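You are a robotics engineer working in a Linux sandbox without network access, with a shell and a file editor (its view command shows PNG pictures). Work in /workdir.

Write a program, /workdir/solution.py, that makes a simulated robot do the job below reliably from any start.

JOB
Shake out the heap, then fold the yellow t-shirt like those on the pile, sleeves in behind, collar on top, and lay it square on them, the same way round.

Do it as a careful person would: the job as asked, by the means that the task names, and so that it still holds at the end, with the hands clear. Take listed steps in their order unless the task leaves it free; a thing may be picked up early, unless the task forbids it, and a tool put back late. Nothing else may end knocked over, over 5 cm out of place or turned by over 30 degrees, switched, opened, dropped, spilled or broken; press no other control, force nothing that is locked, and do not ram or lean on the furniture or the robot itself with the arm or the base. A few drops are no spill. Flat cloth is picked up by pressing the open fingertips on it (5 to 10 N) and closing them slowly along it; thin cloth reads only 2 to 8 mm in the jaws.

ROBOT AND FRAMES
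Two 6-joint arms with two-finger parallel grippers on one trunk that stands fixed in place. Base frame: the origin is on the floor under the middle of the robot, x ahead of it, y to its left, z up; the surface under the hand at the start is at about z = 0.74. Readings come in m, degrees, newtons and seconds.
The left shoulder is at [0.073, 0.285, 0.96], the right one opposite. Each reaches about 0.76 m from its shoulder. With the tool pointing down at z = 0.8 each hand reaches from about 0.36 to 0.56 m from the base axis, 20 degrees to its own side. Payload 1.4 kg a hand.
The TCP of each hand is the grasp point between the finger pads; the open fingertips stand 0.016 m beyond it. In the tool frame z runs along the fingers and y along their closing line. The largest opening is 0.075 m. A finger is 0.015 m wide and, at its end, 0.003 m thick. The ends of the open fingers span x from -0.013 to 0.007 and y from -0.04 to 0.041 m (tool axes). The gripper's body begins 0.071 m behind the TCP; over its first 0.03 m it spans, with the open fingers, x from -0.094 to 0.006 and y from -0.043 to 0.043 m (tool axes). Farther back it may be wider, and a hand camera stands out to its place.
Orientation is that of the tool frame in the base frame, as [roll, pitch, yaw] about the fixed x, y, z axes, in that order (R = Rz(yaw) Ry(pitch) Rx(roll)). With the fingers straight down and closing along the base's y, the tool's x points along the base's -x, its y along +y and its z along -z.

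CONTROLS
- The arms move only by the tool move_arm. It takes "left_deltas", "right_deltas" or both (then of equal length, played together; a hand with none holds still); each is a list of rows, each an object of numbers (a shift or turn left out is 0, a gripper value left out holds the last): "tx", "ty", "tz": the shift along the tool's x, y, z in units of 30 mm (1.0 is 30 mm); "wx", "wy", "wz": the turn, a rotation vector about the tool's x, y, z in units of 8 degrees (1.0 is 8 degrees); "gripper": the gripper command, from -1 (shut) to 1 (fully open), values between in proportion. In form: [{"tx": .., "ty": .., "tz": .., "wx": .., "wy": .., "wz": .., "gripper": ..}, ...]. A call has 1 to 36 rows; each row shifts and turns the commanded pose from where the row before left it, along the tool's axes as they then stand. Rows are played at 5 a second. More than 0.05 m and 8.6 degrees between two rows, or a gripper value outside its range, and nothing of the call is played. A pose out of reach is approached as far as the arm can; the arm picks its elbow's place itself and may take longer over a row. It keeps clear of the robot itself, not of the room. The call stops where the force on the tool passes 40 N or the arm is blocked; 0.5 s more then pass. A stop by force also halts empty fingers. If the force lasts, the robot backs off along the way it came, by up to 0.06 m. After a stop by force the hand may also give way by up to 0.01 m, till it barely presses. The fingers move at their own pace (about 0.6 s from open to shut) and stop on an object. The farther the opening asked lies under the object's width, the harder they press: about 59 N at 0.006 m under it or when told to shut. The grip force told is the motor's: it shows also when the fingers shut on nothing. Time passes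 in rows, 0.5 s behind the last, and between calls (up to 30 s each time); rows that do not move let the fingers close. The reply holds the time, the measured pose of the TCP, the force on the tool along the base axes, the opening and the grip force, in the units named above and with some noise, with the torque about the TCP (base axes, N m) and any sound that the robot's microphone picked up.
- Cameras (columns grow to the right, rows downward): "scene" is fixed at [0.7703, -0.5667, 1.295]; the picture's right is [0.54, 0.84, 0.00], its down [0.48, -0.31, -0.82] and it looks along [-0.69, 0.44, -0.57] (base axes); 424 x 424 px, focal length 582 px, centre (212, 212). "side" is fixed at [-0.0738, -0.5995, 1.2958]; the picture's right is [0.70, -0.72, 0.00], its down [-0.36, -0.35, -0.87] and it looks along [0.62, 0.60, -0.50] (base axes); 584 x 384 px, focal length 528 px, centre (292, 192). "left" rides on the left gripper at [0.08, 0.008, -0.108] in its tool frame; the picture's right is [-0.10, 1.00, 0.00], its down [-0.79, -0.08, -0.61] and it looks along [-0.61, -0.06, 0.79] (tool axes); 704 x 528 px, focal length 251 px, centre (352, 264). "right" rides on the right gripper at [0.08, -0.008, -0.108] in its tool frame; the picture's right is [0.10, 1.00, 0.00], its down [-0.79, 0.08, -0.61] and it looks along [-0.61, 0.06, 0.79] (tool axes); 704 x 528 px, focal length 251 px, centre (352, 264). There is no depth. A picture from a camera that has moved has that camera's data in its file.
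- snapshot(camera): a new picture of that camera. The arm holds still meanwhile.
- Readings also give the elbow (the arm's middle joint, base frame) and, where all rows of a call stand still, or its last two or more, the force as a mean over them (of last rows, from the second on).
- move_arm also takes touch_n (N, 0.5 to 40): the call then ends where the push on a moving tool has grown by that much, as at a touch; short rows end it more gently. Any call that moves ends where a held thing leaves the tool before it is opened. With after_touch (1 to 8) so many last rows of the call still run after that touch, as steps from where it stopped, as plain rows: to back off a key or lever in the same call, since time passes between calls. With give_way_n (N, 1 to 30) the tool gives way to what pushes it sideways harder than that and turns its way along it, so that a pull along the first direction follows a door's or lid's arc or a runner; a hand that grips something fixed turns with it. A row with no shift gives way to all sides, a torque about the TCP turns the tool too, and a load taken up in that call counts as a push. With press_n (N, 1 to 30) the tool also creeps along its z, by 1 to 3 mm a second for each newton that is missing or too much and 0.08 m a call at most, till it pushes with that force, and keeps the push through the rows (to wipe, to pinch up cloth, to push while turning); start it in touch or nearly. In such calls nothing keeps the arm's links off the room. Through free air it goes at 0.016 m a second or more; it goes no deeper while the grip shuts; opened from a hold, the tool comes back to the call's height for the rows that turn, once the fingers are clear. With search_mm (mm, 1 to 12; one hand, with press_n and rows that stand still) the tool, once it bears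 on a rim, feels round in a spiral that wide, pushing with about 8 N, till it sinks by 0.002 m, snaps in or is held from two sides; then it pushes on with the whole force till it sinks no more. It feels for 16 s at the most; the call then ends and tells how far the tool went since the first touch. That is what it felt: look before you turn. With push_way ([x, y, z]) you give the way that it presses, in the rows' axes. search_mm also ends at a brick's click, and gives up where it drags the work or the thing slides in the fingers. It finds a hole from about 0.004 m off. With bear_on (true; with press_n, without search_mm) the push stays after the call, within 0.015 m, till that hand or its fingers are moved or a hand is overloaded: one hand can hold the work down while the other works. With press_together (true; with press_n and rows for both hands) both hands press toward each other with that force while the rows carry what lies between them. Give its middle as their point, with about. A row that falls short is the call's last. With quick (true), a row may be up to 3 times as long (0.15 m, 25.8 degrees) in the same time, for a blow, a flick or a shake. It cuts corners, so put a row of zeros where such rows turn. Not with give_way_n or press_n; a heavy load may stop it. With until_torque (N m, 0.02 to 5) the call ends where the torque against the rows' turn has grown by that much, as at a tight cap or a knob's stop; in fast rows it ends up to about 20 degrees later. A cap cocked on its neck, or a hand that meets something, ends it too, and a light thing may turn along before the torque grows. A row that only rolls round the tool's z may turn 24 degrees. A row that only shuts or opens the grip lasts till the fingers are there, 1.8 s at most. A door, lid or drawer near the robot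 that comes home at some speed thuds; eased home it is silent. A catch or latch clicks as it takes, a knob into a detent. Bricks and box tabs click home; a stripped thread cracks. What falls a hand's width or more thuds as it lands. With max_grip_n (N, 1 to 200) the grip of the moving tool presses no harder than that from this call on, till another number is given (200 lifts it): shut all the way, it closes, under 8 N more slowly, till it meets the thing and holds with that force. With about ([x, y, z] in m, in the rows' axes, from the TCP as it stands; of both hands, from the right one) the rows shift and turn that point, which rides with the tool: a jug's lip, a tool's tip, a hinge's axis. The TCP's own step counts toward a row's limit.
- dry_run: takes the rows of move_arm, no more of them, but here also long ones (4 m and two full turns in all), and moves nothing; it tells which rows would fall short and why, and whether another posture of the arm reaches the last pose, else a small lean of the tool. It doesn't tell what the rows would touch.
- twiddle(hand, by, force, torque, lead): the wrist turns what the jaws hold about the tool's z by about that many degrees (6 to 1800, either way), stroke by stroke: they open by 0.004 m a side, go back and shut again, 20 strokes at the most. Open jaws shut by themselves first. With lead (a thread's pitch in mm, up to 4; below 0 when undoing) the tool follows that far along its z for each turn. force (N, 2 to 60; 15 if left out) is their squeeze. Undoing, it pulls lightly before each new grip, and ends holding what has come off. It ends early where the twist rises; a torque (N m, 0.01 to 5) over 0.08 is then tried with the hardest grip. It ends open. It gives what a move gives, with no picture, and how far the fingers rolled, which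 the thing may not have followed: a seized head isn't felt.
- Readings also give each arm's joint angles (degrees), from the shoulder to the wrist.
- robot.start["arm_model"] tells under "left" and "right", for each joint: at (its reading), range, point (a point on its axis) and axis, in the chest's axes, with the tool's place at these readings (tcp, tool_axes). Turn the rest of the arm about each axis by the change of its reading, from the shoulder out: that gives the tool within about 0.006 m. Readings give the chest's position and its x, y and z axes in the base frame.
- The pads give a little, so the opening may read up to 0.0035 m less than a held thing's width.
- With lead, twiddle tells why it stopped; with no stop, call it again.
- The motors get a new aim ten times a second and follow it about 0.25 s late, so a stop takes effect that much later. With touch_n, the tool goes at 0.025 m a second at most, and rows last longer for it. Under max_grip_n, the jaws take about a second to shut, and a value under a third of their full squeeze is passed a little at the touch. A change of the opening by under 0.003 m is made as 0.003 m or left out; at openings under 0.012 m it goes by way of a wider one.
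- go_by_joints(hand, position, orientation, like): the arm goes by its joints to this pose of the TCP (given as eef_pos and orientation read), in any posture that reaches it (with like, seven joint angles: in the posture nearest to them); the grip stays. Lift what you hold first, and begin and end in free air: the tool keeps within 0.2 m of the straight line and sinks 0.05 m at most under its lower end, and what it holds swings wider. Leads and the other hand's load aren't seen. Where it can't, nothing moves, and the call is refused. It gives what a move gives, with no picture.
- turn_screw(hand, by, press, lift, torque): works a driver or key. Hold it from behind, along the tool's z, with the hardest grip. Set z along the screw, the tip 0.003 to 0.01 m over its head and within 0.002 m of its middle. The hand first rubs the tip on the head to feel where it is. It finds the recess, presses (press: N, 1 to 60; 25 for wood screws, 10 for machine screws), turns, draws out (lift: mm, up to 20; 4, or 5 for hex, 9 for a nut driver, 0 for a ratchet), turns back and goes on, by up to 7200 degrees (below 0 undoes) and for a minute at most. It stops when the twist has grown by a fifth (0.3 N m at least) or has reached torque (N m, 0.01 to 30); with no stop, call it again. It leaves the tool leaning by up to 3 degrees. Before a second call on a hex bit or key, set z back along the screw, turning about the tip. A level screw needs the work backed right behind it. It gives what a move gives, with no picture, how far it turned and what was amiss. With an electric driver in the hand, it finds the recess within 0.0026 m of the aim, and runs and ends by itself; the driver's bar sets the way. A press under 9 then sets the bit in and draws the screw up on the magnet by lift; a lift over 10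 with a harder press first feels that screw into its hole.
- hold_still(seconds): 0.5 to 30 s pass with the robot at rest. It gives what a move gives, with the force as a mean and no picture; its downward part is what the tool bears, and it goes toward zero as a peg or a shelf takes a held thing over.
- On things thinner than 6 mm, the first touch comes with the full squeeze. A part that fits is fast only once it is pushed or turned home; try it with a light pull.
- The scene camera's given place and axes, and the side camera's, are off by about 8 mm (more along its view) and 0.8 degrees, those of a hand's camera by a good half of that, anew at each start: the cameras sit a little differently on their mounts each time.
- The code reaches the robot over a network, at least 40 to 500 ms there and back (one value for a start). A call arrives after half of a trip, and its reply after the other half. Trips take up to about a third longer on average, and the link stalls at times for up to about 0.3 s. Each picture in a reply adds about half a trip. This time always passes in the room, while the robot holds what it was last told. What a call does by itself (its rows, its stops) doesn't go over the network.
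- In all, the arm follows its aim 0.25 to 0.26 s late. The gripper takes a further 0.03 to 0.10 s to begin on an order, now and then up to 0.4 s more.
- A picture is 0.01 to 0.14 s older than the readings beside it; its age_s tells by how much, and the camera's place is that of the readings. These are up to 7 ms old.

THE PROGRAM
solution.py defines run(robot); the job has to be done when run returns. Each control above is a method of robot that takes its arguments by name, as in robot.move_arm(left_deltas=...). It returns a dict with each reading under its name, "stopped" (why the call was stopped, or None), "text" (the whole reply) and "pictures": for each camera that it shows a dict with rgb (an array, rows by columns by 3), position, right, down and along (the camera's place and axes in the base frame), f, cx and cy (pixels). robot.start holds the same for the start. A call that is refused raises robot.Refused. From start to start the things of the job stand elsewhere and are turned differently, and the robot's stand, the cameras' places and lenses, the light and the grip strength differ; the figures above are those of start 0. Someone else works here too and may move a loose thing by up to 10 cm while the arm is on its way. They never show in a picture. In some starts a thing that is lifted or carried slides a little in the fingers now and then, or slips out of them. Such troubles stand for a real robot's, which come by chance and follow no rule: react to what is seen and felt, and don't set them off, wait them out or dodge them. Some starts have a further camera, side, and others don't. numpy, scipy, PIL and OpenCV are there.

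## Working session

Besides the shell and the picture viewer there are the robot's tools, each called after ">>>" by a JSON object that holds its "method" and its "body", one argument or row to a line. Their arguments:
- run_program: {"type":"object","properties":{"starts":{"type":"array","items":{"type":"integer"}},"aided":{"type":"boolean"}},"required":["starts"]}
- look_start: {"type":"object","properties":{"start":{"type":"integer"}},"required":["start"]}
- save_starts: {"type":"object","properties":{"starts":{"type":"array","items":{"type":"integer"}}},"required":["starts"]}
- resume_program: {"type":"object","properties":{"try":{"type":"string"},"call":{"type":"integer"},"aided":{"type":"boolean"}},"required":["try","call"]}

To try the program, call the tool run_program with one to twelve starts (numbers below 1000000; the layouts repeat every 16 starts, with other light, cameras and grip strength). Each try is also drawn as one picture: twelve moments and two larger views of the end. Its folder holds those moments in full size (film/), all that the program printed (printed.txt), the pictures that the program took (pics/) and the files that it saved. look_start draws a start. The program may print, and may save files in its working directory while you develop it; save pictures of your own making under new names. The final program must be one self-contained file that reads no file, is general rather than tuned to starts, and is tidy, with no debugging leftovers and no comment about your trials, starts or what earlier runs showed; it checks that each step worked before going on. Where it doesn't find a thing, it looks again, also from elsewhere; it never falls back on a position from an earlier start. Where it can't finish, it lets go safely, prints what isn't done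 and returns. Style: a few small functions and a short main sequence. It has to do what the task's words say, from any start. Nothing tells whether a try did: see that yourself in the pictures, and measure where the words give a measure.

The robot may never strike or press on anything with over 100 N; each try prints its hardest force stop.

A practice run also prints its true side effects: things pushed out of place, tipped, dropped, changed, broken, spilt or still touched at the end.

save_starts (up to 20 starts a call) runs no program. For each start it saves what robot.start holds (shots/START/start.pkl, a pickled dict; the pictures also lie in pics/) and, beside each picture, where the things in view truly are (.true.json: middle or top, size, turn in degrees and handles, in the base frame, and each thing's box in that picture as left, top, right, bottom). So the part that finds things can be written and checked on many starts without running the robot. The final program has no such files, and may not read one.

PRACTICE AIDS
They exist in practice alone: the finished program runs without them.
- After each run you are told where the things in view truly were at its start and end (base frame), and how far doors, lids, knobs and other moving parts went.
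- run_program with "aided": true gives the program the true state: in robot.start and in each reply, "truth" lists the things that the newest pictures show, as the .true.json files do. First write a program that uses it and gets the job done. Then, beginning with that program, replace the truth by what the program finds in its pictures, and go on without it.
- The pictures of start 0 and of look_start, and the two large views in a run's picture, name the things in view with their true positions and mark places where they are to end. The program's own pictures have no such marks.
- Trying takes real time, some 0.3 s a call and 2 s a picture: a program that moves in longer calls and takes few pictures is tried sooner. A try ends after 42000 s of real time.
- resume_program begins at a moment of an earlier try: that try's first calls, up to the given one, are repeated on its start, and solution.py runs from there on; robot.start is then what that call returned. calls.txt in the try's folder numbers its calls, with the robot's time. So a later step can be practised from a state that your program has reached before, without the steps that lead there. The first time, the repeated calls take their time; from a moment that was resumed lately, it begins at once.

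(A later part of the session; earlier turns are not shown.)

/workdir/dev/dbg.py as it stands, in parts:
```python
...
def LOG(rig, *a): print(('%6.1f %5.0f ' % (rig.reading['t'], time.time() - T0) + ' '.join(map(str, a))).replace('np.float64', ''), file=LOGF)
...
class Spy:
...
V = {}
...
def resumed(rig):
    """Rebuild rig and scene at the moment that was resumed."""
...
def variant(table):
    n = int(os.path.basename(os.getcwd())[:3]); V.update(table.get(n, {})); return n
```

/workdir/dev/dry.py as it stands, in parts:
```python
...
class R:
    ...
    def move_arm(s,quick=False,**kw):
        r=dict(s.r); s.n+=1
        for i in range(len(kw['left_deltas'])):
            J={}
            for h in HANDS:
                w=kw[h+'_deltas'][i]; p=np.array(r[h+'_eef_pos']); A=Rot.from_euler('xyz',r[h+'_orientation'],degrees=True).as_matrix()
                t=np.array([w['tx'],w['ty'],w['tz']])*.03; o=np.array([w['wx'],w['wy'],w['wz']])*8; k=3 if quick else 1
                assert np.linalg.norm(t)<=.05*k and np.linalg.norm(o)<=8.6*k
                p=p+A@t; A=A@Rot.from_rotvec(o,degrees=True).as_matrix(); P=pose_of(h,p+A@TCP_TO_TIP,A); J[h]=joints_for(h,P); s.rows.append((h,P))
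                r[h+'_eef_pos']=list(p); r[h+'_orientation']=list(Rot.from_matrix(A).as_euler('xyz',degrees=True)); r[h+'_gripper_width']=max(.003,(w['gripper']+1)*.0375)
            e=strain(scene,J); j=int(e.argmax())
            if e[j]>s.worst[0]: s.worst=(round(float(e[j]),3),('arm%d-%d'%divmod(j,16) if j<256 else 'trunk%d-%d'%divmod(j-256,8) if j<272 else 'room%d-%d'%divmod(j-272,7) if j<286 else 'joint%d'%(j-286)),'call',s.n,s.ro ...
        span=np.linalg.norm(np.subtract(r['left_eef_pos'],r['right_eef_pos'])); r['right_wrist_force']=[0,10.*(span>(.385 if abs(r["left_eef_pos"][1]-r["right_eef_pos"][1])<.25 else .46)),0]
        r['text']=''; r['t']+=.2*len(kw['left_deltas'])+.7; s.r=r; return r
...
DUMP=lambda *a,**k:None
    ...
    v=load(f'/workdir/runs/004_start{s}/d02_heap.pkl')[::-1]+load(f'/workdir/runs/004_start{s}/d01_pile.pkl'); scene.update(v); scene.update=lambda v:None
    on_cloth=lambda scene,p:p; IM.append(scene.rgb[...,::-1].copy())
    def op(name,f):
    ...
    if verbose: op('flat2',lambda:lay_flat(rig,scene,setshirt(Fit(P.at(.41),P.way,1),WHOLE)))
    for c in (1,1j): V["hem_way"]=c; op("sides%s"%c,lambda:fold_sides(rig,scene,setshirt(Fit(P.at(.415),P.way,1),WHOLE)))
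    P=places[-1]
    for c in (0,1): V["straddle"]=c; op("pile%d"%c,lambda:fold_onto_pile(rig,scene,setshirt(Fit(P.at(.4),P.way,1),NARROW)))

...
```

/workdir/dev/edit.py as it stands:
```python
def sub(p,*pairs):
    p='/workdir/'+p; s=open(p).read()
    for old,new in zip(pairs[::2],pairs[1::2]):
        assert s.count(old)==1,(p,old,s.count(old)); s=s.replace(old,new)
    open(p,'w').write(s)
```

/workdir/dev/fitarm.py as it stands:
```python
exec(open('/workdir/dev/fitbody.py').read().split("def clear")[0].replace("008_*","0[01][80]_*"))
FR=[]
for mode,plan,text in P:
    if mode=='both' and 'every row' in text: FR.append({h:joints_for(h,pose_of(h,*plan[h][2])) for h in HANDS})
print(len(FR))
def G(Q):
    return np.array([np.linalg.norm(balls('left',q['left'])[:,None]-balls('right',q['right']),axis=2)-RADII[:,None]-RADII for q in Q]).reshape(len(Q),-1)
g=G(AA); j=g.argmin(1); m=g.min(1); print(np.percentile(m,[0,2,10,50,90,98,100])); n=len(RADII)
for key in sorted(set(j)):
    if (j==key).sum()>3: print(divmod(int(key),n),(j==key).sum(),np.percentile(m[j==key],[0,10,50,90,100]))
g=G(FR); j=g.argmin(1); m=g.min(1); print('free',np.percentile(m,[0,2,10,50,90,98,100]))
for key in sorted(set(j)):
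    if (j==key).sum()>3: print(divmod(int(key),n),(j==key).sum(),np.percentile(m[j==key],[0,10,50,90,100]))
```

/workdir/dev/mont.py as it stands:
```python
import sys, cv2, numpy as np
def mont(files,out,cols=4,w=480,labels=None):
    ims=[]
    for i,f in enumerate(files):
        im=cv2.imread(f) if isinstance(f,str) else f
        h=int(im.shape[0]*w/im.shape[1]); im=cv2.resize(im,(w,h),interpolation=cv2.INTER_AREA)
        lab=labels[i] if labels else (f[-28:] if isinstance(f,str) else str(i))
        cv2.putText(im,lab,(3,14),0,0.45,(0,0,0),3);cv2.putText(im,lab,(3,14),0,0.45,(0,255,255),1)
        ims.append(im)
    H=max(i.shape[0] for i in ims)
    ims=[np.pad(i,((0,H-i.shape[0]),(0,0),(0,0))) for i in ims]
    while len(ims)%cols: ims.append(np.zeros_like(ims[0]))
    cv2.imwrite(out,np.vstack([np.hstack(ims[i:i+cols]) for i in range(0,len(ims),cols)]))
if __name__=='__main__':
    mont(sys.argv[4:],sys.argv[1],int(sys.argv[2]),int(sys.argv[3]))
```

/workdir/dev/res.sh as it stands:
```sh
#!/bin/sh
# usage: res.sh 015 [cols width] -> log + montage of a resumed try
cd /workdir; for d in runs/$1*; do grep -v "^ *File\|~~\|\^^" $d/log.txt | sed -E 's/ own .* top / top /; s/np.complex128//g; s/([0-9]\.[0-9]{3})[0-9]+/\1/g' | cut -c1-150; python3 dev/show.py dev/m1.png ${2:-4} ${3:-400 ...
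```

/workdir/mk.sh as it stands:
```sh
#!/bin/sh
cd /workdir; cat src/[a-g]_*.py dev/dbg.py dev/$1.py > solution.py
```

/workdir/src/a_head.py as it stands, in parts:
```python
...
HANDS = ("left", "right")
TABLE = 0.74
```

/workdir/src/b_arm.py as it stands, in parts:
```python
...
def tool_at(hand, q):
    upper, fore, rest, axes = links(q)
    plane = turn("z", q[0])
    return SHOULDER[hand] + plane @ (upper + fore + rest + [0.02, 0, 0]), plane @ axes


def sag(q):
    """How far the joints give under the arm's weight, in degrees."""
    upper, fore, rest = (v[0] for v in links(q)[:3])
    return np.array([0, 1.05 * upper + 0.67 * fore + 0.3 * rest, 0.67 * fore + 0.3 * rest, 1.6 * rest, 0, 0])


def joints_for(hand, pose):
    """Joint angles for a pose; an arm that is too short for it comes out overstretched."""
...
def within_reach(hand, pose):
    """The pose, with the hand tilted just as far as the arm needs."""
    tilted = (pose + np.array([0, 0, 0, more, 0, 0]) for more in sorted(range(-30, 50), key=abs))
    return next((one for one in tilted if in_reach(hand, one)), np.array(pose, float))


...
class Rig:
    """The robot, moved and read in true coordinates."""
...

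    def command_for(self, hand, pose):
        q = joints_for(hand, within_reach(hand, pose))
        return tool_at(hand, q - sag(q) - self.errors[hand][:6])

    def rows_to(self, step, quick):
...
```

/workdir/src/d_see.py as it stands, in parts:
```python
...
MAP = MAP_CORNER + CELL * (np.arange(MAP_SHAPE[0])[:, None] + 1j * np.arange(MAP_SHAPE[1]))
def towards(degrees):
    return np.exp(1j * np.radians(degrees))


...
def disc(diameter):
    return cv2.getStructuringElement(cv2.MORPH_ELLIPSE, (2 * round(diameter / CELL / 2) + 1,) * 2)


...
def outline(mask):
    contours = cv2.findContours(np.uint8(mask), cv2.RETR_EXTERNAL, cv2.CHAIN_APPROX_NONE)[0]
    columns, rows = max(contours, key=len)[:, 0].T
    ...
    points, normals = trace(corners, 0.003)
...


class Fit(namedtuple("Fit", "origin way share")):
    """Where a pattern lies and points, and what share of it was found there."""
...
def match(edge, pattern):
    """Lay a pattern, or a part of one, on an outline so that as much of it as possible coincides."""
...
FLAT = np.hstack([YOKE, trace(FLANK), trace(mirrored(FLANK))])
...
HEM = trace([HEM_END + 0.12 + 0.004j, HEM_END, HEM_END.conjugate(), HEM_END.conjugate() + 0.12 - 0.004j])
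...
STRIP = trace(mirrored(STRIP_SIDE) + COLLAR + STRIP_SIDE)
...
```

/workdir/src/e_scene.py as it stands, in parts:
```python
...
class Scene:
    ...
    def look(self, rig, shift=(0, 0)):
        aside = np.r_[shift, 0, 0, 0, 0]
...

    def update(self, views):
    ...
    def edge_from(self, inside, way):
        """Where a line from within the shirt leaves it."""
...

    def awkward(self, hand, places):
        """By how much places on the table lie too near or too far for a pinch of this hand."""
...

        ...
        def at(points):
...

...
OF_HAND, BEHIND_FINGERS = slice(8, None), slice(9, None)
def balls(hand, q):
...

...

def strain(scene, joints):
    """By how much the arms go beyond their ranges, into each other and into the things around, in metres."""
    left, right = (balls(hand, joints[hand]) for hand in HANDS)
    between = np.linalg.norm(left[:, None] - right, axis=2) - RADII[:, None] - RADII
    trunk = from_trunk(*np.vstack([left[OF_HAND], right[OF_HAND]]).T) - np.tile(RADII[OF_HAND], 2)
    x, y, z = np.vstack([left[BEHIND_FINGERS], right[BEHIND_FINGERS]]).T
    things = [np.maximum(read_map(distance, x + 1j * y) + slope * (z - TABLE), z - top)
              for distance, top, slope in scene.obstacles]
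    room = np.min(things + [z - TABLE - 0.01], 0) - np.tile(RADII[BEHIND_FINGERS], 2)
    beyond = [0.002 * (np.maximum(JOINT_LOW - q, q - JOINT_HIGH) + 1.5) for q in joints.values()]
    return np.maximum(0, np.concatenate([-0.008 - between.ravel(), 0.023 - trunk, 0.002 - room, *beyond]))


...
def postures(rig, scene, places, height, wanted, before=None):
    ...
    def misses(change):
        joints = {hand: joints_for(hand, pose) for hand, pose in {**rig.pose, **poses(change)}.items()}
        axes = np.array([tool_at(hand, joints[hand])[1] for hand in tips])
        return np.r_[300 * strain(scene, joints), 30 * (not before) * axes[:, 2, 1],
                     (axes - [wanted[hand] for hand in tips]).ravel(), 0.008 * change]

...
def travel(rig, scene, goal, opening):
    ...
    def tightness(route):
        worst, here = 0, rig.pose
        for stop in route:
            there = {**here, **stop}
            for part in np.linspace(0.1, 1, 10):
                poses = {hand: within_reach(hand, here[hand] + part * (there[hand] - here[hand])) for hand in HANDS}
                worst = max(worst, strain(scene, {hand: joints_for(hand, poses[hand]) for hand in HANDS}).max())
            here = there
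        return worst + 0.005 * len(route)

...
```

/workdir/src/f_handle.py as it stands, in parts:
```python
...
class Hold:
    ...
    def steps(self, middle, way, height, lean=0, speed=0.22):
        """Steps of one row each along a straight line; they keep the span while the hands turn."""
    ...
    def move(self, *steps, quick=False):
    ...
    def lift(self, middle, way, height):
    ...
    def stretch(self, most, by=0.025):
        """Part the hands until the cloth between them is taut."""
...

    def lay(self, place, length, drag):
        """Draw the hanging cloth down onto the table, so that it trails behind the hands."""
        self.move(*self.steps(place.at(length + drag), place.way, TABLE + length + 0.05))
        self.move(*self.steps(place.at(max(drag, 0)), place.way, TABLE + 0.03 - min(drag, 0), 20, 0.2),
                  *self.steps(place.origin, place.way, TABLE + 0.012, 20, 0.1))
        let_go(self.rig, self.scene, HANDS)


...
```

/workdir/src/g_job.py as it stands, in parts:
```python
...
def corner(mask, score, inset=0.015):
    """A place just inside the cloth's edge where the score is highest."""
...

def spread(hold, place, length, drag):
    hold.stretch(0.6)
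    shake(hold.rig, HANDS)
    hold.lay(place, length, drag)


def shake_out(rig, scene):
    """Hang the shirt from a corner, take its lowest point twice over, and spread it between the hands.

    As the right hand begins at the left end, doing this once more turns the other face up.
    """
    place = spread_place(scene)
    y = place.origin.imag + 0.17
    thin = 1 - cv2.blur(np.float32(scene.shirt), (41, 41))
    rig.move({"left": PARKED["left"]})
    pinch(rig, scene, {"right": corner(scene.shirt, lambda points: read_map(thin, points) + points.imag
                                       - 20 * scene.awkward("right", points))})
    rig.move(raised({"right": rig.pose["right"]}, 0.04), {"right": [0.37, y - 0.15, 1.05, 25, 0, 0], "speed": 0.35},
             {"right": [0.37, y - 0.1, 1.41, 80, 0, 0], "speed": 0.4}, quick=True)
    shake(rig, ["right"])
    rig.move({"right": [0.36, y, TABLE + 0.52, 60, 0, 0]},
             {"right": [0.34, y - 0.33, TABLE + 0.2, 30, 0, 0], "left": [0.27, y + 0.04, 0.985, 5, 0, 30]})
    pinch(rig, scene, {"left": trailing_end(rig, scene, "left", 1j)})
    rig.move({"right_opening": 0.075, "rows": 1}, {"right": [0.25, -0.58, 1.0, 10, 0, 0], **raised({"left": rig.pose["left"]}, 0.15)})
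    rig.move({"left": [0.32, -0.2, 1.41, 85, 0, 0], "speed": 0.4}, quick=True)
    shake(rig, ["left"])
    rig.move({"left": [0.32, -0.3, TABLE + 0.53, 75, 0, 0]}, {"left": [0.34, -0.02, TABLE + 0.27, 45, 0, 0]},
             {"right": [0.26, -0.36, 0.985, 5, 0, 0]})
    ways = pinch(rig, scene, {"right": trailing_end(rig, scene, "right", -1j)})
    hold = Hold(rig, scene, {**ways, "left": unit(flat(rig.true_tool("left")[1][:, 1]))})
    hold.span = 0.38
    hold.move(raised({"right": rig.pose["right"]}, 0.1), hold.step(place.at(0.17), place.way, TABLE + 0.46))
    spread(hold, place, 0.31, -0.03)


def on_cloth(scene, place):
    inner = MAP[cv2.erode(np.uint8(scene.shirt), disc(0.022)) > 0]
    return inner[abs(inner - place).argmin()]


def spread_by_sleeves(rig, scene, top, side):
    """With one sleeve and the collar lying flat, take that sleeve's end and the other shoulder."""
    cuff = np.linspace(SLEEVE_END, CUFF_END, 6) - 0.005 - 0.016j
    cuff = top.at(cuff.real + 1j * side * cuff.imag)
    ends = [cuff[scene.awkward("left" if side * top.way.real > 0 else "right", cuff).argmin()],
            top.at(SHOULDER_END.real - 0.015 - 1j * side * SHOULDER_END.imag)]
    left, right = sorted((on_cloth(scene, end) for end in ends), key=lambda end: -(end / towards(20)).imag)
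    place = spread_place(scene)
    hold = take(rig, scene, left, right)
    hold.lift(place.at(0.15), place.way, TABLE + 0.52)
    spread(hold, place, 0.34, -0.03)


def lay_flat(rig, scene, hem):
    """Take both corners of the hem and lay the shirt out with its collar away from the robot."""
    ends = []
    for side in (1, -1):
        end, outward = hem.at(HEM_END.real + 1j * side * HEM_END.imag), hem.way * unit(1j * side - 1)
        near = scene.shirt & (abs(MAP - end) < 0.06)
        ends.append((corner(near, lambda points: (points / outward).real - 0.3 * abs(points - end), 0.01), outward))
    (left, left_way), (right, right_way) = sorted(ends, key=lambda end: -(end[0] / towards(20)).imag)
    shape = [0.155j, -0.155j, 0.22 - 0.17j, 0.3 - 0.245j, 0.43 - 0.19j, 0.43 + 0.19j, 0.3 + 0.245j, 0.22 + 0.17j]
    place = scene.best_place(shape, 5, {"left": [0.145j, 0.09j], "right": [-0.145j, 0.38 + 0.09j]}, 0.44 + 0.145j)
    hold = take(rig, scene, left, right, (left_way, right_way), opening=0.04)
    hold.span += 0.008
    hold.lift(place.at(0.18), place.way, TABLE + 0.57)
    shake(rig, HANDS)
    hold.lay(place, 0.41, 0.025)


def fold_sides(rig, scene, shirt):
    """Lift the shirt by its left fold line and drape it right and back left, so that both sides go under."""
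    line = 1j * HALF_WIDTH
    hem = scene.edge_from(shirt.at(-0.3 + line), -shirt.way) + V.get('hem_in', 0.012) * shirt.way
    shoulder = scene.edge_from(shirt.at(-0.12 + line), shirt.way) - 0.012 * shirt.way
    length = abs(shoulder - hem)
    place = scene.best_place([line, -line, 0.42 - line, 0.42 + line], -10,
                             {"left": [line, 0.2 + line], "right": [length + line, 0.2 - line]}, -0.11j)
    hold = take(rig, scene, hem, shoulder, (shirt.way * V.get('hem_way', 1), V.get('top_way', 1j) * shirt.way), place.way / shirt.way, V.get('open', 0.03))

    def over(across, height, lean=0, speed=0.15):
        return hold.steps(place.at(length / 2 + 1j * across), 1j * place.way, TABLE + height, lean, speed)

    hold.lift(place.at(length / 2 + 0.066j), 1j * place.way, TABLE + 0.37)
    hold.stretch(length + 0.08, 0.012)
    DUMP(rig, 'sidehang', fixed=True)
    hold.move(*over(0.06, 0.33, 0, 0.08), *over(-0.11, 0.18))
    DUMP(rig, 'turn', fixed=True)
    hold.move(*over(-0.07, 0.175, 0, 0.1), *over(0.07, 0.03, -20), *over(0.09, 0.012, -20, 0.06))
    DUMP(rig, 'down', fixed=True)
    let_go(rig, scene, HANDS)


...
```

View /workdir/dev/m1.png

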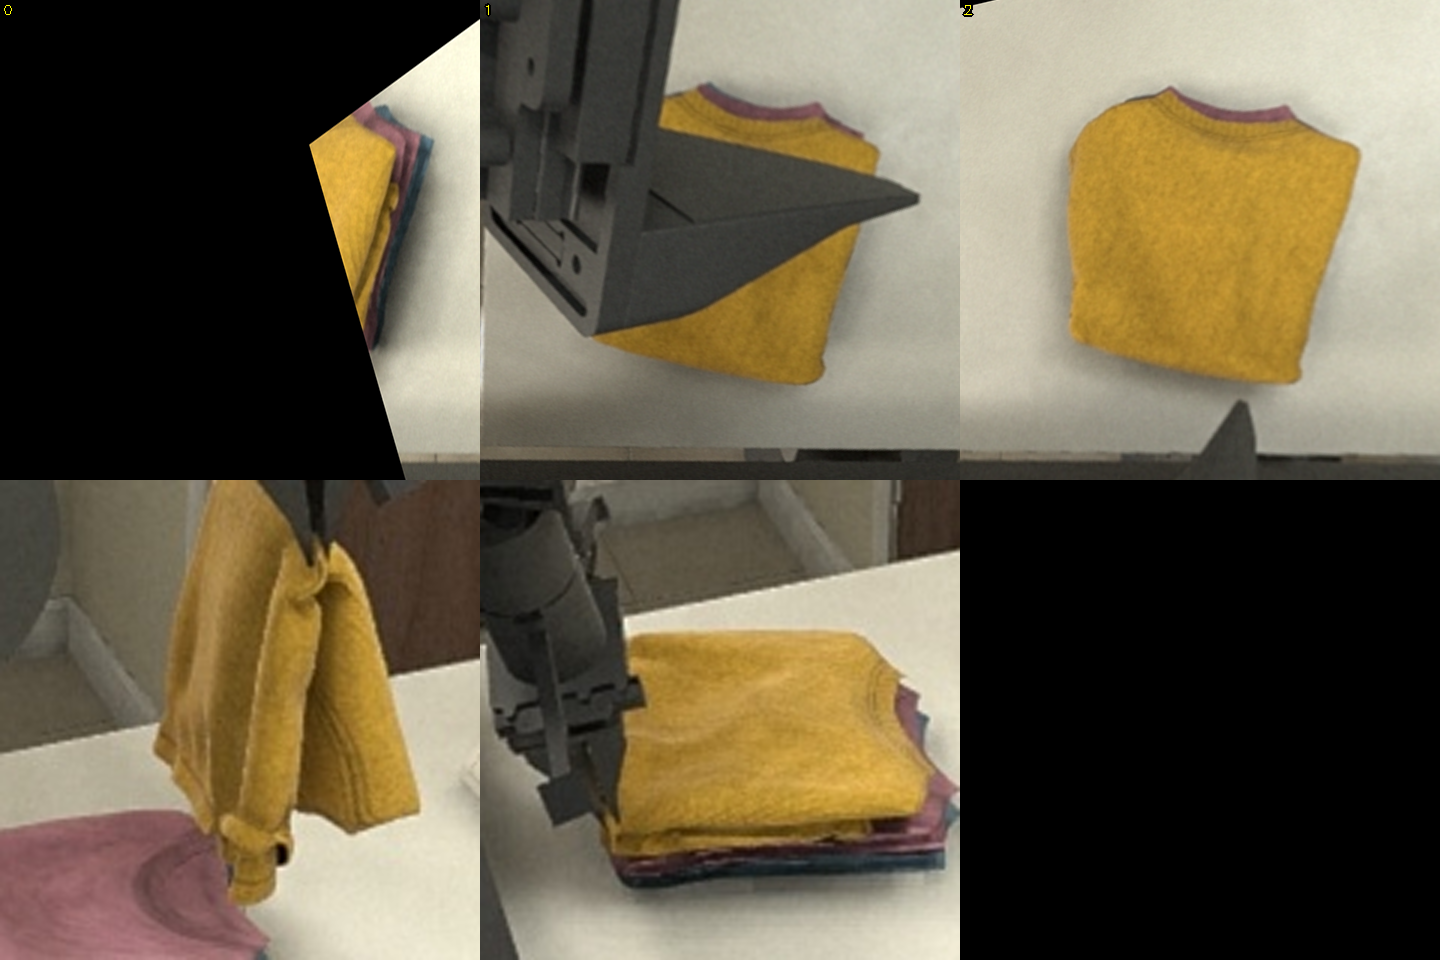

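```bash
cd /workdir && cat > /tmp/e.py <<'E'
exec(open('dev/edit.py').read())
sub('src/g_job.py',
'''        ends.append((corner(near, lambda points: (points / outward).real - 0.3 * abs(points - end), 0.01), outward))
    (left, left_way), (right, right_way) = sorted(ends, key=lambda end: -(end[0] / towards(20)).imag)
''','''        tip = corner(near, lambda points: (points / outward).real - 0.3 * abs(points - end), 0)
        ends.append(on_cloth(scene, tip + hem.way * (V.get('ca', 0.025) - V.get('cu', 0.008) * 1j * side), V.get('cm', 0.009)))
    left, right = sorted(ends, key=lambda end: -(end / towards(20)).imag)
''',
'''(left_way, right_way), opening=0.04)
    hold.span += 0.008
    hold.lift(place.at(0.18), place.way, TABLE + 0.57)
''','''(hem.way * V.get('cw', 1),) * 2, opening=0.04)
    hold.lift(place.at(0.18), place.way, TABLE + 0.55)
    hold.stretch(0.35, 0.015)
''',
'''def on_cloth(scene, place):
    inner = MAP[cv2.erode(np.uint8(scene.shirt), disc(0.022)) > 0]''','''def on_cloth(scene, place, margin=0.011):
    inner = MAP[cv2.erode(np.uint8(scene.shirt), disc(2 * margin)) > 0]''',
'''    hem = scene.edge_from(shirt.at(-0.3 + line), -shirt.way) + V.get('hem_in', 0.012) * shirt.way
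''','''    hem = scene.edge_from(shirt.at(-0.3 + line - 0.008j), -shirt.way) + np.arange(0.012, 0.08, 0.002) * shirt.way
    hem = hem[scene.awkward("left", hem).argmin()]
''',
'''(shirt.way * V.get('hem_way', 1), V.get('top_way', 1j) * shirt.way), place.way / shirt.way, V.get('open', 0.03))''',
'''(1j * shirt.way,) * 2, place.way / shirt.way, 0.036)''',
'*over(0.07, 0.03, -20), *over(0.09, 0.012, -20, 0.06))','*over(0.06, 0.04, -30), *over(0.09, 0.012, -35, 0.06))',
'hold.lay(place, 0.41, 0.025)','hold.lay(place, 0.39, 0.025)')
sub('src/f_handle.py','TABLE + length + 0.05))','TABLE + length + 0.09))')
E
python3 /tmp/e.py
cat > dev/exp8.py <<'E'

def main(rig):
    V.update(eval(open('/workdir/dev/variant.txt').read()))
    scene = resumed(rig); LOG(rig, V)
    for op in V['ops']:
        edge = outline(scene.shirt); fit = match(edge, dict(flat=HEM, sides=FLAT, pile=STRIP)[op]); LOG(rig, fit)
        if op == 'pile' and fit.way.real < 0: fit = Fit(fit.at(-0.41), -fit.way, fit.share)
        dict(flat=lay_flat, sides=fold_sides, pile=fold_onto_pile)[op](rig, scene, fit)
        scene.look(rig); DUMP(rig, 'after_' + op, scene.views)
def run(robot):
    rig = RIG[0] = Rig(Spy(robot))
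    try: main(rig)
    except Exception as e:
        LOG(rig, traceback.format_exc()); print(repr(e)[:150])
E
echo "dict(ops=['flat','sides','pile'])" > dev/variant.txt; ./mk.sh exp8; sed -i 's/for c in (1,1j): V\["hem_way"\]=c;/for c in (1,):/; s/for c in (0,1): V\["straddle"\]=c;/for c in (0,):/; s/on_cloth=lambda scene,p:p/on_cloth=lambda scene,p,m=0:p/' dev/dry.py; python3 dev/dry.py 5 11 | cut -c1-200
```

```text
5 sides1 sim 34 cpu 2.3 place (0.21-0.23j) 0 cost 0.051 (0.02, 'trunk0-0', 'call', 14, [0.17, -0.14, 0.84, -25.52, -74.36, -14.74], [0.61, -0.14, 0.85, 45.87, -22.1, -8.7])  
11 sides1 sim 30 cpu 1.5 place (0.24-0.21j) -10 cost 0.001 (0.008, 'arm6-2', 'call', 4, [0.23, -0.13, 0.75, -0.23, -9.14, 58.1], [0.6, -0.12, 0.75, 21.6, -6.65, -15.62])  
```

>>> {"method": "resume_program", "body": {
  "try": "009_start5",
  "call": 78,
  "aided": true
}}

```text
start 5: the program ran to its end; ended at 205 s after 21 calls; force stops 0; side effects: kid tee is still touched; picture: runs/017_start5/film.png
truly, at the start (base frame, m): yellow t-shirt middle [0.312, -0.308, 0.774], its own corners (two of the hem, then the upper outer ends) [[0.268, -0.301, 0.741], [0.318, -0.281, 0.742], [0.428, -0.299, 0.741], [0.272, -0.366, 0.741]], the middle of its top edge [0.342, -0.309, 0.796], 18% lying open; folded pink t-shirt middle [0.381, 0.074, 0.771], turned -94.0 degrees; folded blue t-shirt middle [0.391, 0.073, 0.75], turned -96.0 degrees; mini blender base middle [0.539, -0.553, 0.782], turned -90.0 degrees
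truly, at the end (base frame, m): yellow t-shirt middle [0.383, -0.255, 0.766], its own corners (two of the hem, then the upper outer ends) [[0.267, -0.152, 0.79], [0.228, -0.371, 0.746], [0.514, -0.41, 0.76], [0.507, -0.108, 0.742]], the middle of its top edge [0.558, -0.247, 0.774], 61% lying open; leaflet middle [0.724, -0.038, 0.873], turned -90.0 degrees; folded pink t-shirt middle [0.381, 0.074, 0.771], turned -94.0 degrees; folded blue t-shirt middle [0.391, 0.073, 0.75], turned -96.0 degrees; mini blender base middle [0.539, -0.553, 0.782], turned -90.0 degrees; leaflet middle [0.724, -0.518, 0.873], turned -90.0 degrees
Interrupted('left hand out of reach, approached as far as the arm can: row 4 (row 4: the arm would meet the other arm; short by 0.032 m and 4.0 degree
```

```bash
cd /workdir; dev/res.sh 017 | grep -v "stretch\|pressed"; d=runs/017_start5; python3 dev/show.py dev/m1.png 4 450 runs/009_start5/d05*.pkl $(ls $d/d*after*.pkl $d/d*side.jpg | sort)
```

```text
 149.2   556 resumed /workdir/runs/009_start5 78 True
 149.2   556 {'ops': ['flat', 'sides', 'pile']}
 149.2   556 Fit(origin=(0.072-0.287j), way=(-0.998-0.061j), share=(0.858))
 159.1   587 shut [('left', 0.003), ('right', 0.004)]
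 193.4   776 d01_after_flat call 18 open 0.72 top 0.783
 193.4   776 Fit(origin=(0.558-0.279j), way=(0.999-0.044j), share=(0.782))
 203.2   809 shut [('left', 0.003), ('right', 0.004)]
 204.8   822 Traceback (most recent call last):
    try: main(rig)
    dict(flat=lay_flat, sides=fold_sides, pile=fold_onto_pile)[op](rig, scene, fit)
    hold.lift(place.at(length / 2 + 0.066j), 1j * place.way, TABLE + 0.37)
    self.move(*self.steps(self.middle, self.way, self.height + 0.085), *self.steps(middle, way, height))
    self.rig.move(*steps, quick=quick)
    raise Interrupted(self.reading["stopped"] or short[0])
<run_path>.Interrupted: left hand out of reach, approached as far as the arm can: row 4 (row 4: the arm would meet the other arm; short by 0.032 m and
ls: cannot access 'runs/017_start5/d*side.jpg': No such file or directory
```

View /workdir/dev/m1.png

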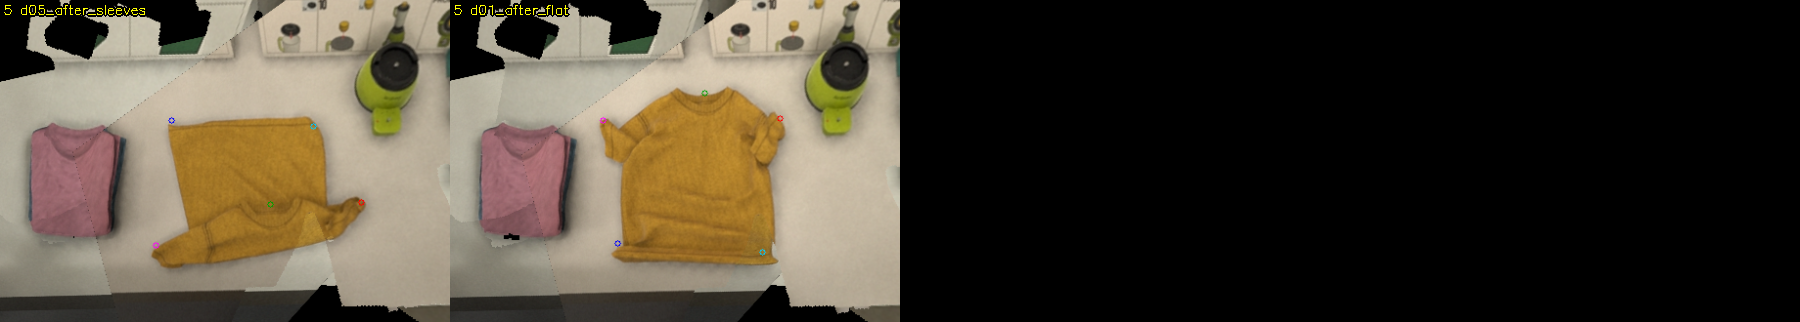

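```bash
cd /workdir && python3 dev/stops.py 017;  python3 dev/stops.py 013; grep -h "pressed\|stretch\|strained" runs/017_start5/log.txt | cut -c1-220; cat dev/fitarm2.py; sed -n 1,38p dev/exp7.py
```

```text
start5 21 left ('et the other arm', '0.032') arm -0.009 (7, 2) trunk 0.047 8 [  0.23  -0.2    0.84  11.14 -12.74  79.37] [-63.  53.  59.  57. -13.  79.] w 0.003
start7 1 left ('et the other arm', '0.021') arm -0.002 (7, 14) trunk 0.050 8 [  0.2   -0.11   0.9   -3.82 -42.37  36.72] [-52.  45.  72.  66. -42.  37.] w 0.0298
 155.9   564 pressed {'left': ((13.1), 2.8, [0.456, -0.118, 0.74, 17.27, -13.162, -36.354]), 'right': ((10.8), 5.0, [0.464, -0.392, 0.74, 0.0, -0.0, -68.343])}
 165.6   640 stretch 0.289 0.283 0.2
 166.5   651 stretch 0.304 0.293 2.2
 167.3   662 stretch 0.319 0.301 2.4
 168.2   668 stretch 0.334 0.306 1.7
 169.0   676 stretch 0.349 0.312 4.4
 199.8   783 pressed {'left': ((16.4), 3.0, [0.22, -0.182, 0.74, -5.423, -19.88, 74.505]), 'right': ((11.0), 4.5, [0.525, -0.188, 0.74, 3.029, -0.825, -15.214])}
exec(open('/workdir/dev/fitarm.py').read().split("def G")[0])
def pre(Q):
    out={}
    for h in HANDS:
        L=[]
        for q in Q:
            q=q[h]; u,f,r,a=links(q); Z=turn('z',q[0])
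            L.append((SHOULDER[h]+Z@[.02,0,0],Z@turn('y',q[1]),Z@turn('y',q[1]+q[2]-FOREARM_BEND),Z@turn('y',q[1]+q[2]+q[3]-180),Z@a,Z@u,Z@f,Z@r))
        out[h]=[np.array(x) for x in zip(*L)]
    return out
A,F=pre(AA),pre(FR)
# frame, x, y, z, radius
M=np.array([[0,0,0,.09,.06],[0,0,0,.175,.06],[0,0,0,.264,.07],[1,0,0,.085,.05],[1,0,0,.17,.05],[1,0,0,.252,.045],[2,.075,0,-.078,.035],[2,.04,0,-.02,.03]]+[[3,*b] for b in HAND_BALLS])
M[8:,4]-=0.008
def cen(D,m):
    s,U,Fo,W,T,u,f,r=D
    return np.stack([[s,s+u,s+u+f,s+u+f+r][int(k)]+[U,Fo,W,T][int(k)]@p for k,p in zip(m[:,0],m[:,1:4])],1)
def gap(D,m):
    l,r=cen(D['left'],m),cen(D['right'],m); return (np.linalg.norm(l[:,:,None]-r[:,None],axis=3)-m[:,4,None]-m[:,4]).reshape(len(l),-1)
def mk(x):
    m=M.copy(); m[:8,[1,3,4]]+=x[:24].reshape(8,3); m[8:,4]=HAND_BALLS[:,3]+x[24]; return m
def res(x): m=mk(x); return np.r_[gap(A,m).min(1),np.minimum(gap(F,m).min(1)+.002,0),.5*x[:24]]
x=least_squares(res,np.r_[np.zeros(24),-.008],loss='soft_l1',f_scale=.005).x; m=mk(x); print(m[:8],x[24])
g=gap(A,m); j=g.argmin(1); mm=g.min(1); print(np.percentile(mm,[0,2,10,50,90,98,100]), np.percentile(gap(F,m).min(1),[0,2,10,50]))
for key in sorted(set(j)):
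    if (j==key).sum()>7: print(divmod(int(key),len(m)),(j==key).sum(),np.percentile(mm[j==key],[0,10,50,90,100]))
Q=[]
for f in glob.glob('/workdir/runs/009_*/calls.pkl'):
    fh=open(f,'rb')
    try:
        while True:
            c=pickle.load(fh); r=c[3]
            if 'other arm' in r['text']:
                q={}
                for h in HANDS:
                    a=Rotation.from_euler('xyz',r[h+'_orientation'],degrees=True).as_matrix(); q[h]=joints_for(h,pose_of(h,r[h+'_eef_pos']+a@TCP_TO_TIP,a))
                Q.append(q)
    except EOFError: pass
g=gap(pre(Q),m); print('real stops',g.min(1),[divmod(int(k),len(m)) for k in g.argmin(1)])

def rows_through(here, poses):
    p, A = here; rows = []
    for q, B in poses:
        t = A.T @ (q - B @ TCP_TO_TIP - p + A @ TCP_TO_TIP) / 0.03; w = Rotation.from_matrix(A.T @ B).as_rotvec(degrees=True) / 8
        rows.append(dict(zip(("tx", "ty", "tz", "wx", "wy", "wz"), map(float, [*t, *w])))); p, A = q, B
    return rows
def main(rig):
    rng = np.random.default_rng(int(rig.robot.start['pictures']['right']['rgb'][::7, ::7].sum()))
    out = []; scene = Scene()
    rig.move({"left": [0.33, 0.15, 1.0, 10, 0, 0], "right": [0.4, -0.4, 1.0, 10, 0, 0], "left_opening": 0.03, "right_opening": 0.03})
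    def gap(poses):
        l, r = (balls(h, joints_for(h, pose_of(h, *poses[h]))) for h in HANDS)
        return (np.linalg.norm(l[:, None] - r, axis=2) - RADII[:, None] - RADII).min()
    while len(out) < 330:
        z = rng.choice([rng.uniform(0.74, 0.95), rng.uniform(0.74, 1.2)])
        if len(out) % 3:
            l = complex(rng.uniform(0.19, 0.28), rng.uniform(-0.38, -0.1)); r = l + rng.uniform(0.3, 0.39) * towards(rng.uniform(-35, 15)); back = {'left': 0.1j, 'right': -0.1j}
        else:
            m = complex(rng.uniform(0.22, 0.55), rng.uniform(-0.25, 0.2)); w = towards(rng.uniform(-35, 35)); sp = rng.uniform(0.08, 0.15); l = m + 0.5j * sp * w; r = m - 0.5j * sp * w; back = {'left': 0.1j * w, 'right': -0.1j * w}
        plan = {}
        for h, p in (('left', l), ('right', r)):
            A = tool_at(h, joints_for(h, np.array([p.real, p.imag, z, rng.uniform(-10, 65), rng.uniform(-35, 35), rng.uniform(-105, 105)])))[1]
            a = p + back[h]
            plan[h] = [(np.array([max(a.real, 0.28), a.imag + back[h].imag * 0.5, max(z, 0.9)]), A), (np.array([a.real, a.imag, z]), A), (np.array([p.real, p.imag, z]), A)]
        if not all(in_reach(h, pose_of(h, *p)) for h in plan for p in plan[h]): continue
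        g = [gap({h: plan[h][i] for h in plan}) for i in range(3)]
        if min(g[:2]) < 0.025 or g[2] > -0.015: continue
        if max(strain(scene, {h: joints_for(h, pose_of(h, *plan[h][i])) for h in plan})[196:].max() for i in range(3)) > 0.005: continue
        try: text = rig.robot.r.dry_run(**{h + '_deltas': rows_through(rig.command[h], plan[h]) for h in plan})['text']
        except rig.robot.Refused as e: text = 'REFUSED %s' % e
        out.append(('both', plan, text))
    pickle.dump(out, open('probe.pkl', 'wb'))
def run(robot):
    rig = RIG[0] = Rig(Spy(robot))
    try: main(rig)
    except Exception as e:
        LOG(rig, traceback.format_exc()); print(repr(e)[:150])
```

```bash
cd /workdir && cat > /tmp/e.py <<'E'
exec(open('dev/edit.py').read())
sub('src/b_arm.py',
'''    def command_for(self, hand, pose):
        q = joints_for(hand, within_reach(hand, pose))
        return tool_at(hand, q - sag(q) - self.errors[hand][:6])
''','''    def as_read(self, hand, q):
        return q - sag(q) - self.errors[hand][:6]

    def command_for(self, hand, pose):
        return tool_at(hand, self.as_read(hand, joints_for(hand, within_reach(hand, pose))))
''')
sub('src/e_scene.py',
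'def strain(scene, joints):','def strain(rig, scene, joints):',
'''    left, right = (balls(hand, joints[hand]) for hand in HANDS)
    between''','''    left, right = (balls(hand, rig.as_read(hand, joints[hand])) for hand in HANDS)
    between''',
'''    x, y, z = np.vstack([left[BEHIND_FINGERS], right[BEHIND_FINGERS]]).T
''','''    tight = np.r_[-0.008 - between.ravel(), 0.021 - trunk]
    x, y, z = np.vstack([balls(hand, joints[hand])[BEHIND_FINGERS] for hand in HANDS]).T
''',
'np.concatenate([-0.008 - between.ravel(), 0.023 - trunk, 0.002 - room,','np.concatenate([np.maximum(tight, 0.08 * (tight + 0.02)), 0.002 - room,',
'300 * strain(scene, joints)','300 * strain(rig, scene, joints)','strain(scene, {hand: joints_for','strain(rig, scene, {hand: joints_for')
sub('src/f_handle.py',
'''    def lay(self, place, length, drag):''','''    def lay(self, place, length, slack):''',
'''        self.move(*self.steps(place.at(length + drag), place.way, TABLE + length + 0.09))
        self.move(*self.steps(place.at(max(drag, 0)), place.way, TABLE + 0.03 - min(drag, 0), 20, 0.2),
''','''        self.move(*self.steps(place.at(length), place.way, TABLE + length + 0.02 + slack), {"rows": 2})
        self.move(*self.steps(place.at(0.015), place.way, TABLE + 0.035 + slack, 20, 0.2),
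''')
sub('src/g_job.py','def spread(hold, place, length, drag):','def spread(hold, place, length):','hold.lay(place, length, drag)','hold.lay(place, length, 0.045)',
'spread(hold, place, 0.31, -0.03)','spread(hold, place, 0.33)','spread(hold, place, 0.34, -0.03)','spread(hold, place, 0.36)','hold.lay(place, 0.39, 0.025)','hold.lay(place, 0.41, 0)',
'''[0.155j, -0.155j, 0.22 - 0.17j, 0.3 - 0.245j, 0.43 - 0.19j, 0.43 + 0.19j, 0.3 + 0.245j, 0.22 + 0.17j]''',
'''[0.155j, -0.155j, 0.2 - 0.17j, 0.28 - 0.23j, 0.4 - 0.15j, 0.4 + 0.12j, 0.28 + 0.17j]''','0.44 + 0.145j)','0.41 + 0.15j)')
sub('dev/dry.py','e=strain(scene,J)','e=strain(rig,scene,J)','Fit(P.at(.415),P.way,1)','Fit(P.at(.395),P.way,1)')
E
python3 /tmp/e.py; ./mk.sh exp8; python3 dev/dry.py 5 11 -a | cut -c1-200
```

```text
5 shake sim 60 cpu 1.7 place (0.25-0.26j) 10 cost 0.020 0.002  
5 flat sim 29 cpu 2.2 place (0.21-0.25j) 0 cost 0.057 0.002  
5 sides1 sim 35 cpu 3.7 place (0.21-0.23j) 0 cost 0.050 (0.018, 'trunk0-0', 'call', 13, [0.17, -0.23, 0.85, 7.14, -65.1, 36.3], [0.6, -0.23, 0.85, 20.25, -3.9, 21.19])  
5 pile0 sim 23 cpu 2.1  0.001  
11 shake sim 60 cpu 1.7 place (0.3-0.28j) 20 cost 0.013 0.003  
11 flat sim 29 cpu 2.3 place (0.23-0.21j) 0 cost 0.003 0.004  
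11 sides1 sim 29 cpu 2.4 place (0.24-0.2j) -10 cost 0.001 0.004  
11 pile0 sim 23 cpu 2.1  0.002  
```

>>> {"method": "resume_program", "body": {
  "try": "009_start5",
  "call": 78,
  "aided": true
}}

```text
start 5: the program ran to its end; ended at 275 s after 57 calls; force stops 0; side effects: none; picture: runs/018_start5/film.png
truly, at the start (base frame, m): yellow t-shirt middle [0.312, -0.308, 0.774], its own corners (two of the hem, then the upper outer ends) [[0.268, -0.301, 0.741], [0.318, -0.281, 0.742], [0.428, -0.299, 0.741], [0.272, -0.366, 0.741]], the middle of its top edge [0.342, -0.309, 0.796], 18% lying open; folded pink t-shirt middle [0.381, 0.074, 0.771], turned -94.0 degrees; folded blue t-shirt middle [0.391, 0.073, 0.75], turned -96.0 degrees; mini blender base middle [0.539, -0.553, 0.782], turned -90.0 degrees
truly, at the end (base frame, m): yellow t-shirt middle [0.358, 0.086, 0.791], its own corners (two of the hem, then the upper outer ends) [[0.44, 0.209, 0.742], [0.412, -0.03, 0.755], [0.391, 0.09, 0.788], [0.431, 0.094, 0.796]], the middle of its top edge [0.465, 0.087, 0.784], 33% lying open; folded pink t-shirt middle [0.381, 0.074, 0.771], turned -94.0 degrees; folded blue t-shirt middle [0.391, 0.073, 0.75], turned -96.0 degrees
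```

```bash
cd /workdir; dev/res.sh 018 | grep -v "stretch\|pressed"; d=runs/018_start5; python3 dev/show.py dev/m1.png 4 450 $(ls $d/d*after*.pkl $d/d*.jpg | grep -v "halfhang_scene\|laid_scene\|down_sc"| sort)
```

```text
 149.2     4 resumed /workdir/runs/009_start5 78 True
 149.2     4 {'ops': ['flat', 'sides', 'pile']}
 149.2     4 Fit(origin=(0.072-0.287j), way=(-0.998-0.061j), share=(0.858))
 160.6    42 shut [('left', 0.003), ('right', 0.004)]
 195.6   212 d01_after_flat call 19 open 0.79 top 0.778
 195.6   212 Fit(origin=(0.587-0.295j), way=(0.998-0.055j), share=(0.869))
 205.4   245 shut [('left', 0.004), ('right', 0.004)]
 213.9   299 d02_sidehang call 29 open 0.17 top 1.118
 217.7   322 d03_turn call 32 open 0.26 top 0.932
 222.1   359 d04_down call 35 open 0.49 top 0.792
 237.9   377 d05_after_sides call 41 open 0.49 top 0.79
 237.9   377 Fit(origin=(0.573-0.260j), way=(0.999+0.038j), share=(0.738))
 248.1   410 shut [('left', 0.004), ('right', 0.004)]
 256.8   481 d06_halfhang call 48 open 0.14 top 1.043
 261.6   529 d07_laid call 51 open 0.32 top 0.822
 275.1   557 d08_after_pile call 57 open 0.33 top 0.823
```

View /workdir/dev/m1.png

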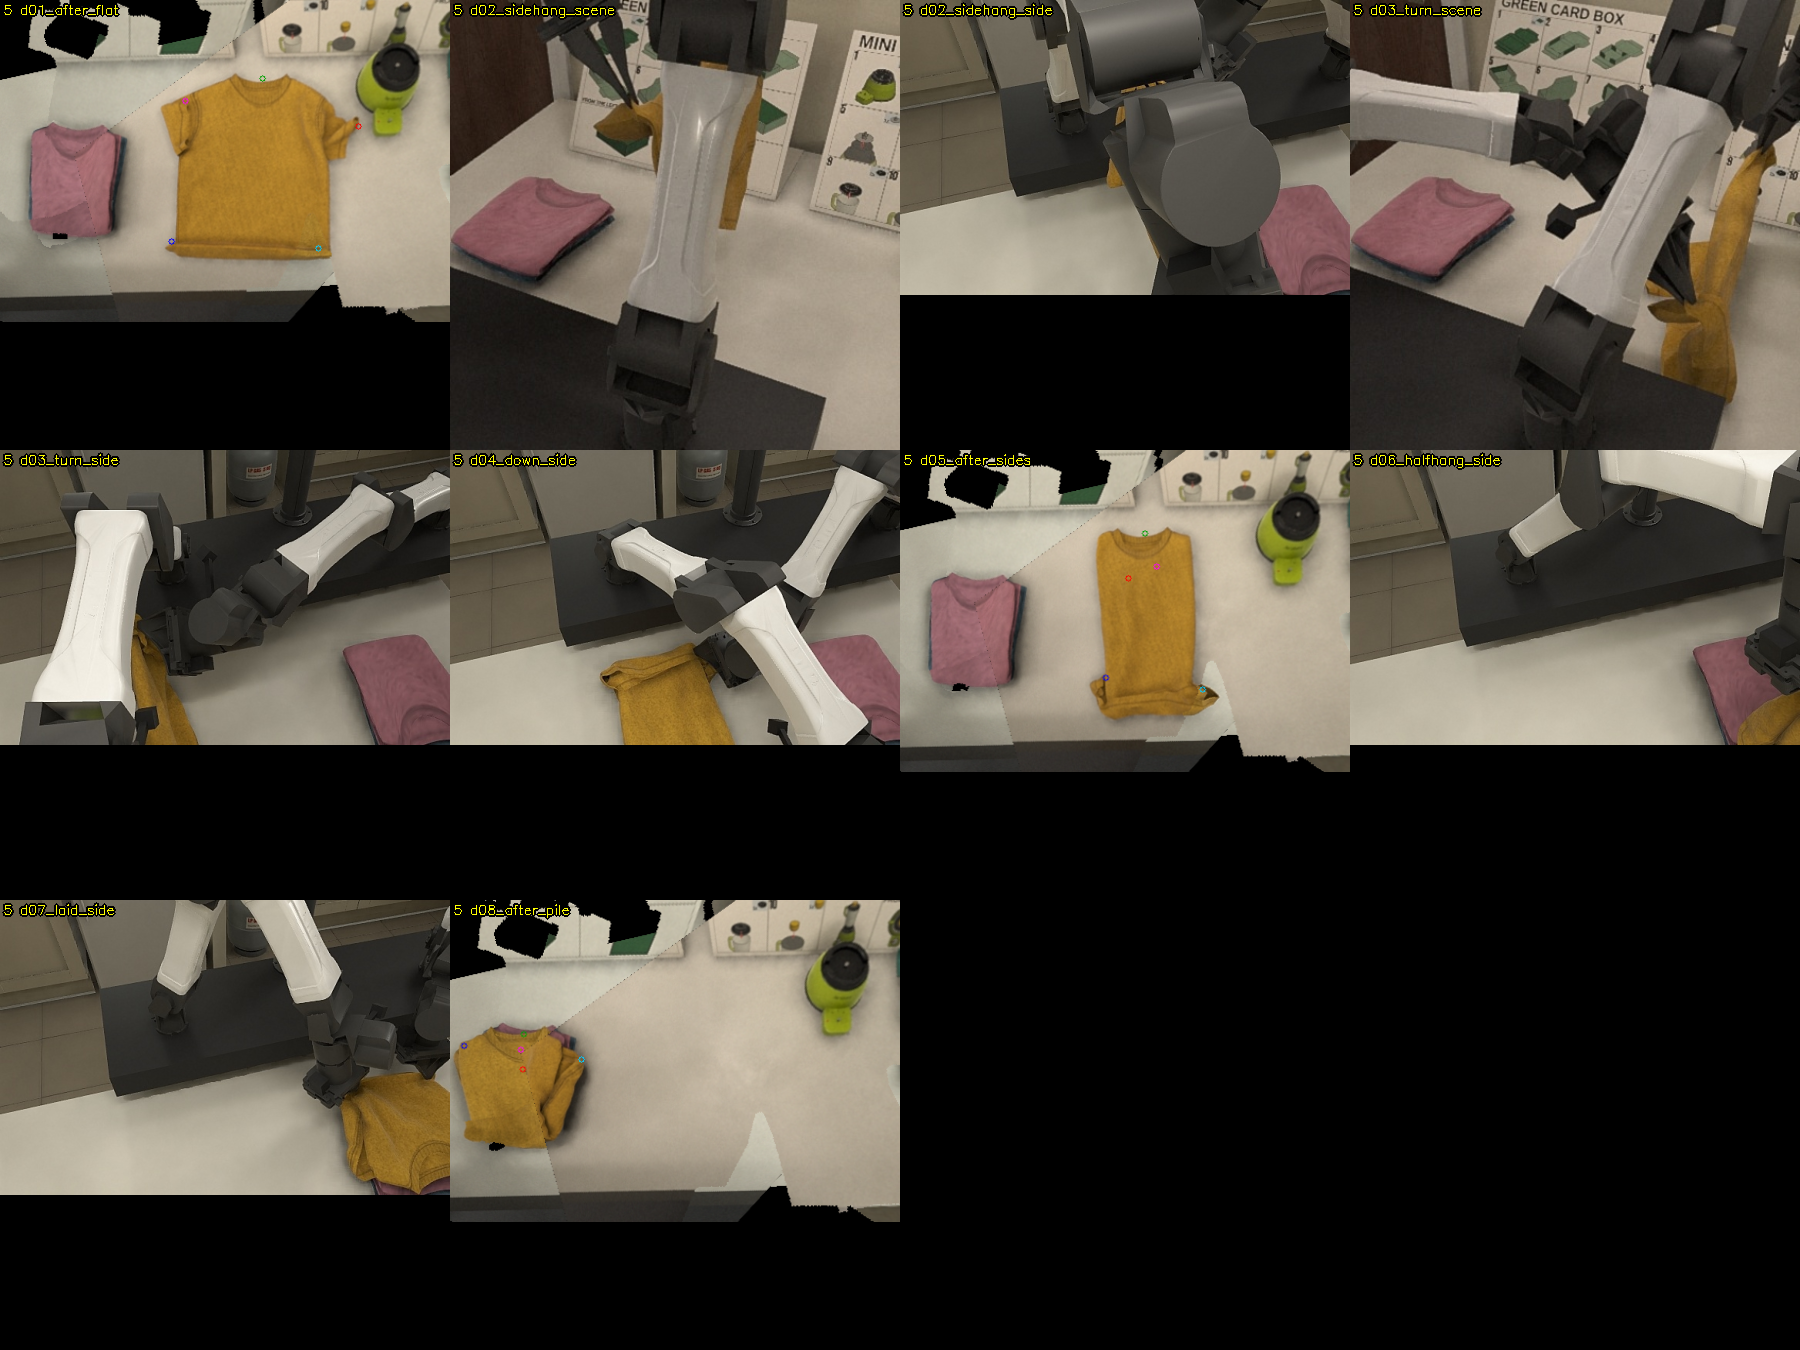

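```bash
cd /workdir && grep -B3 "after_flat" runs/009_start{5,7,11,1}/log.txt | grep shut; echo "dict(ops=['flat'], cw=1j, ca=0.008, cu=0.017, cm=0.007)" > dev/variant.txt; cat > /tmp/e.py <<'E'
exec(open('dev/edit.py').read())
sub('src/g_job.py',
'''ends.append(on_cloth(scene, tip + hem.way * (V.get('ca', 0.025) - V.get('cu', 0.008) * 1j * side), V.get('cm', 0.009)))
    left, right = sorted(ends, key=lambda end: -(end / towards(20)).imag)''',
'''ends.append((on_cloth(scene, tip + hem.way * (V.get('ca', 0.025) - V.get('cu', 0.008) * 1j * side), V.get('cm', 0.009)), hem.way * (V['cw'].real - 1j * side * V['cw'].imag)))
    (left, left_way), (right, right_way) = sorted(ends, key=lambda end: -(end[0] / towards(20)).imag)''',
"(hem.way * V.get('cw', 1),) * 2, opening=0.04)", "(left_way, right_way), opening=V.get('co', 0.04))")
E
python3 /tmp/e.py; ./mk.sh exp8
```

```text
runs/009_start5/log.txt- 157.9  1265 shut [('left', 0.003), ('right', 0.0019)]
runs/009_start7/log.txt- 174.8  1361 shut [('left', 0.0027), ('right', 0.002)]
runs/009_start11/log.txt- 160.4  1268 shut [('left', 0.0042), ('right', 0.0048)]
runs/009_start1/log.txt- 166.4  1292 shut [('left', 0.004), ('right', 0.0025)]
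```

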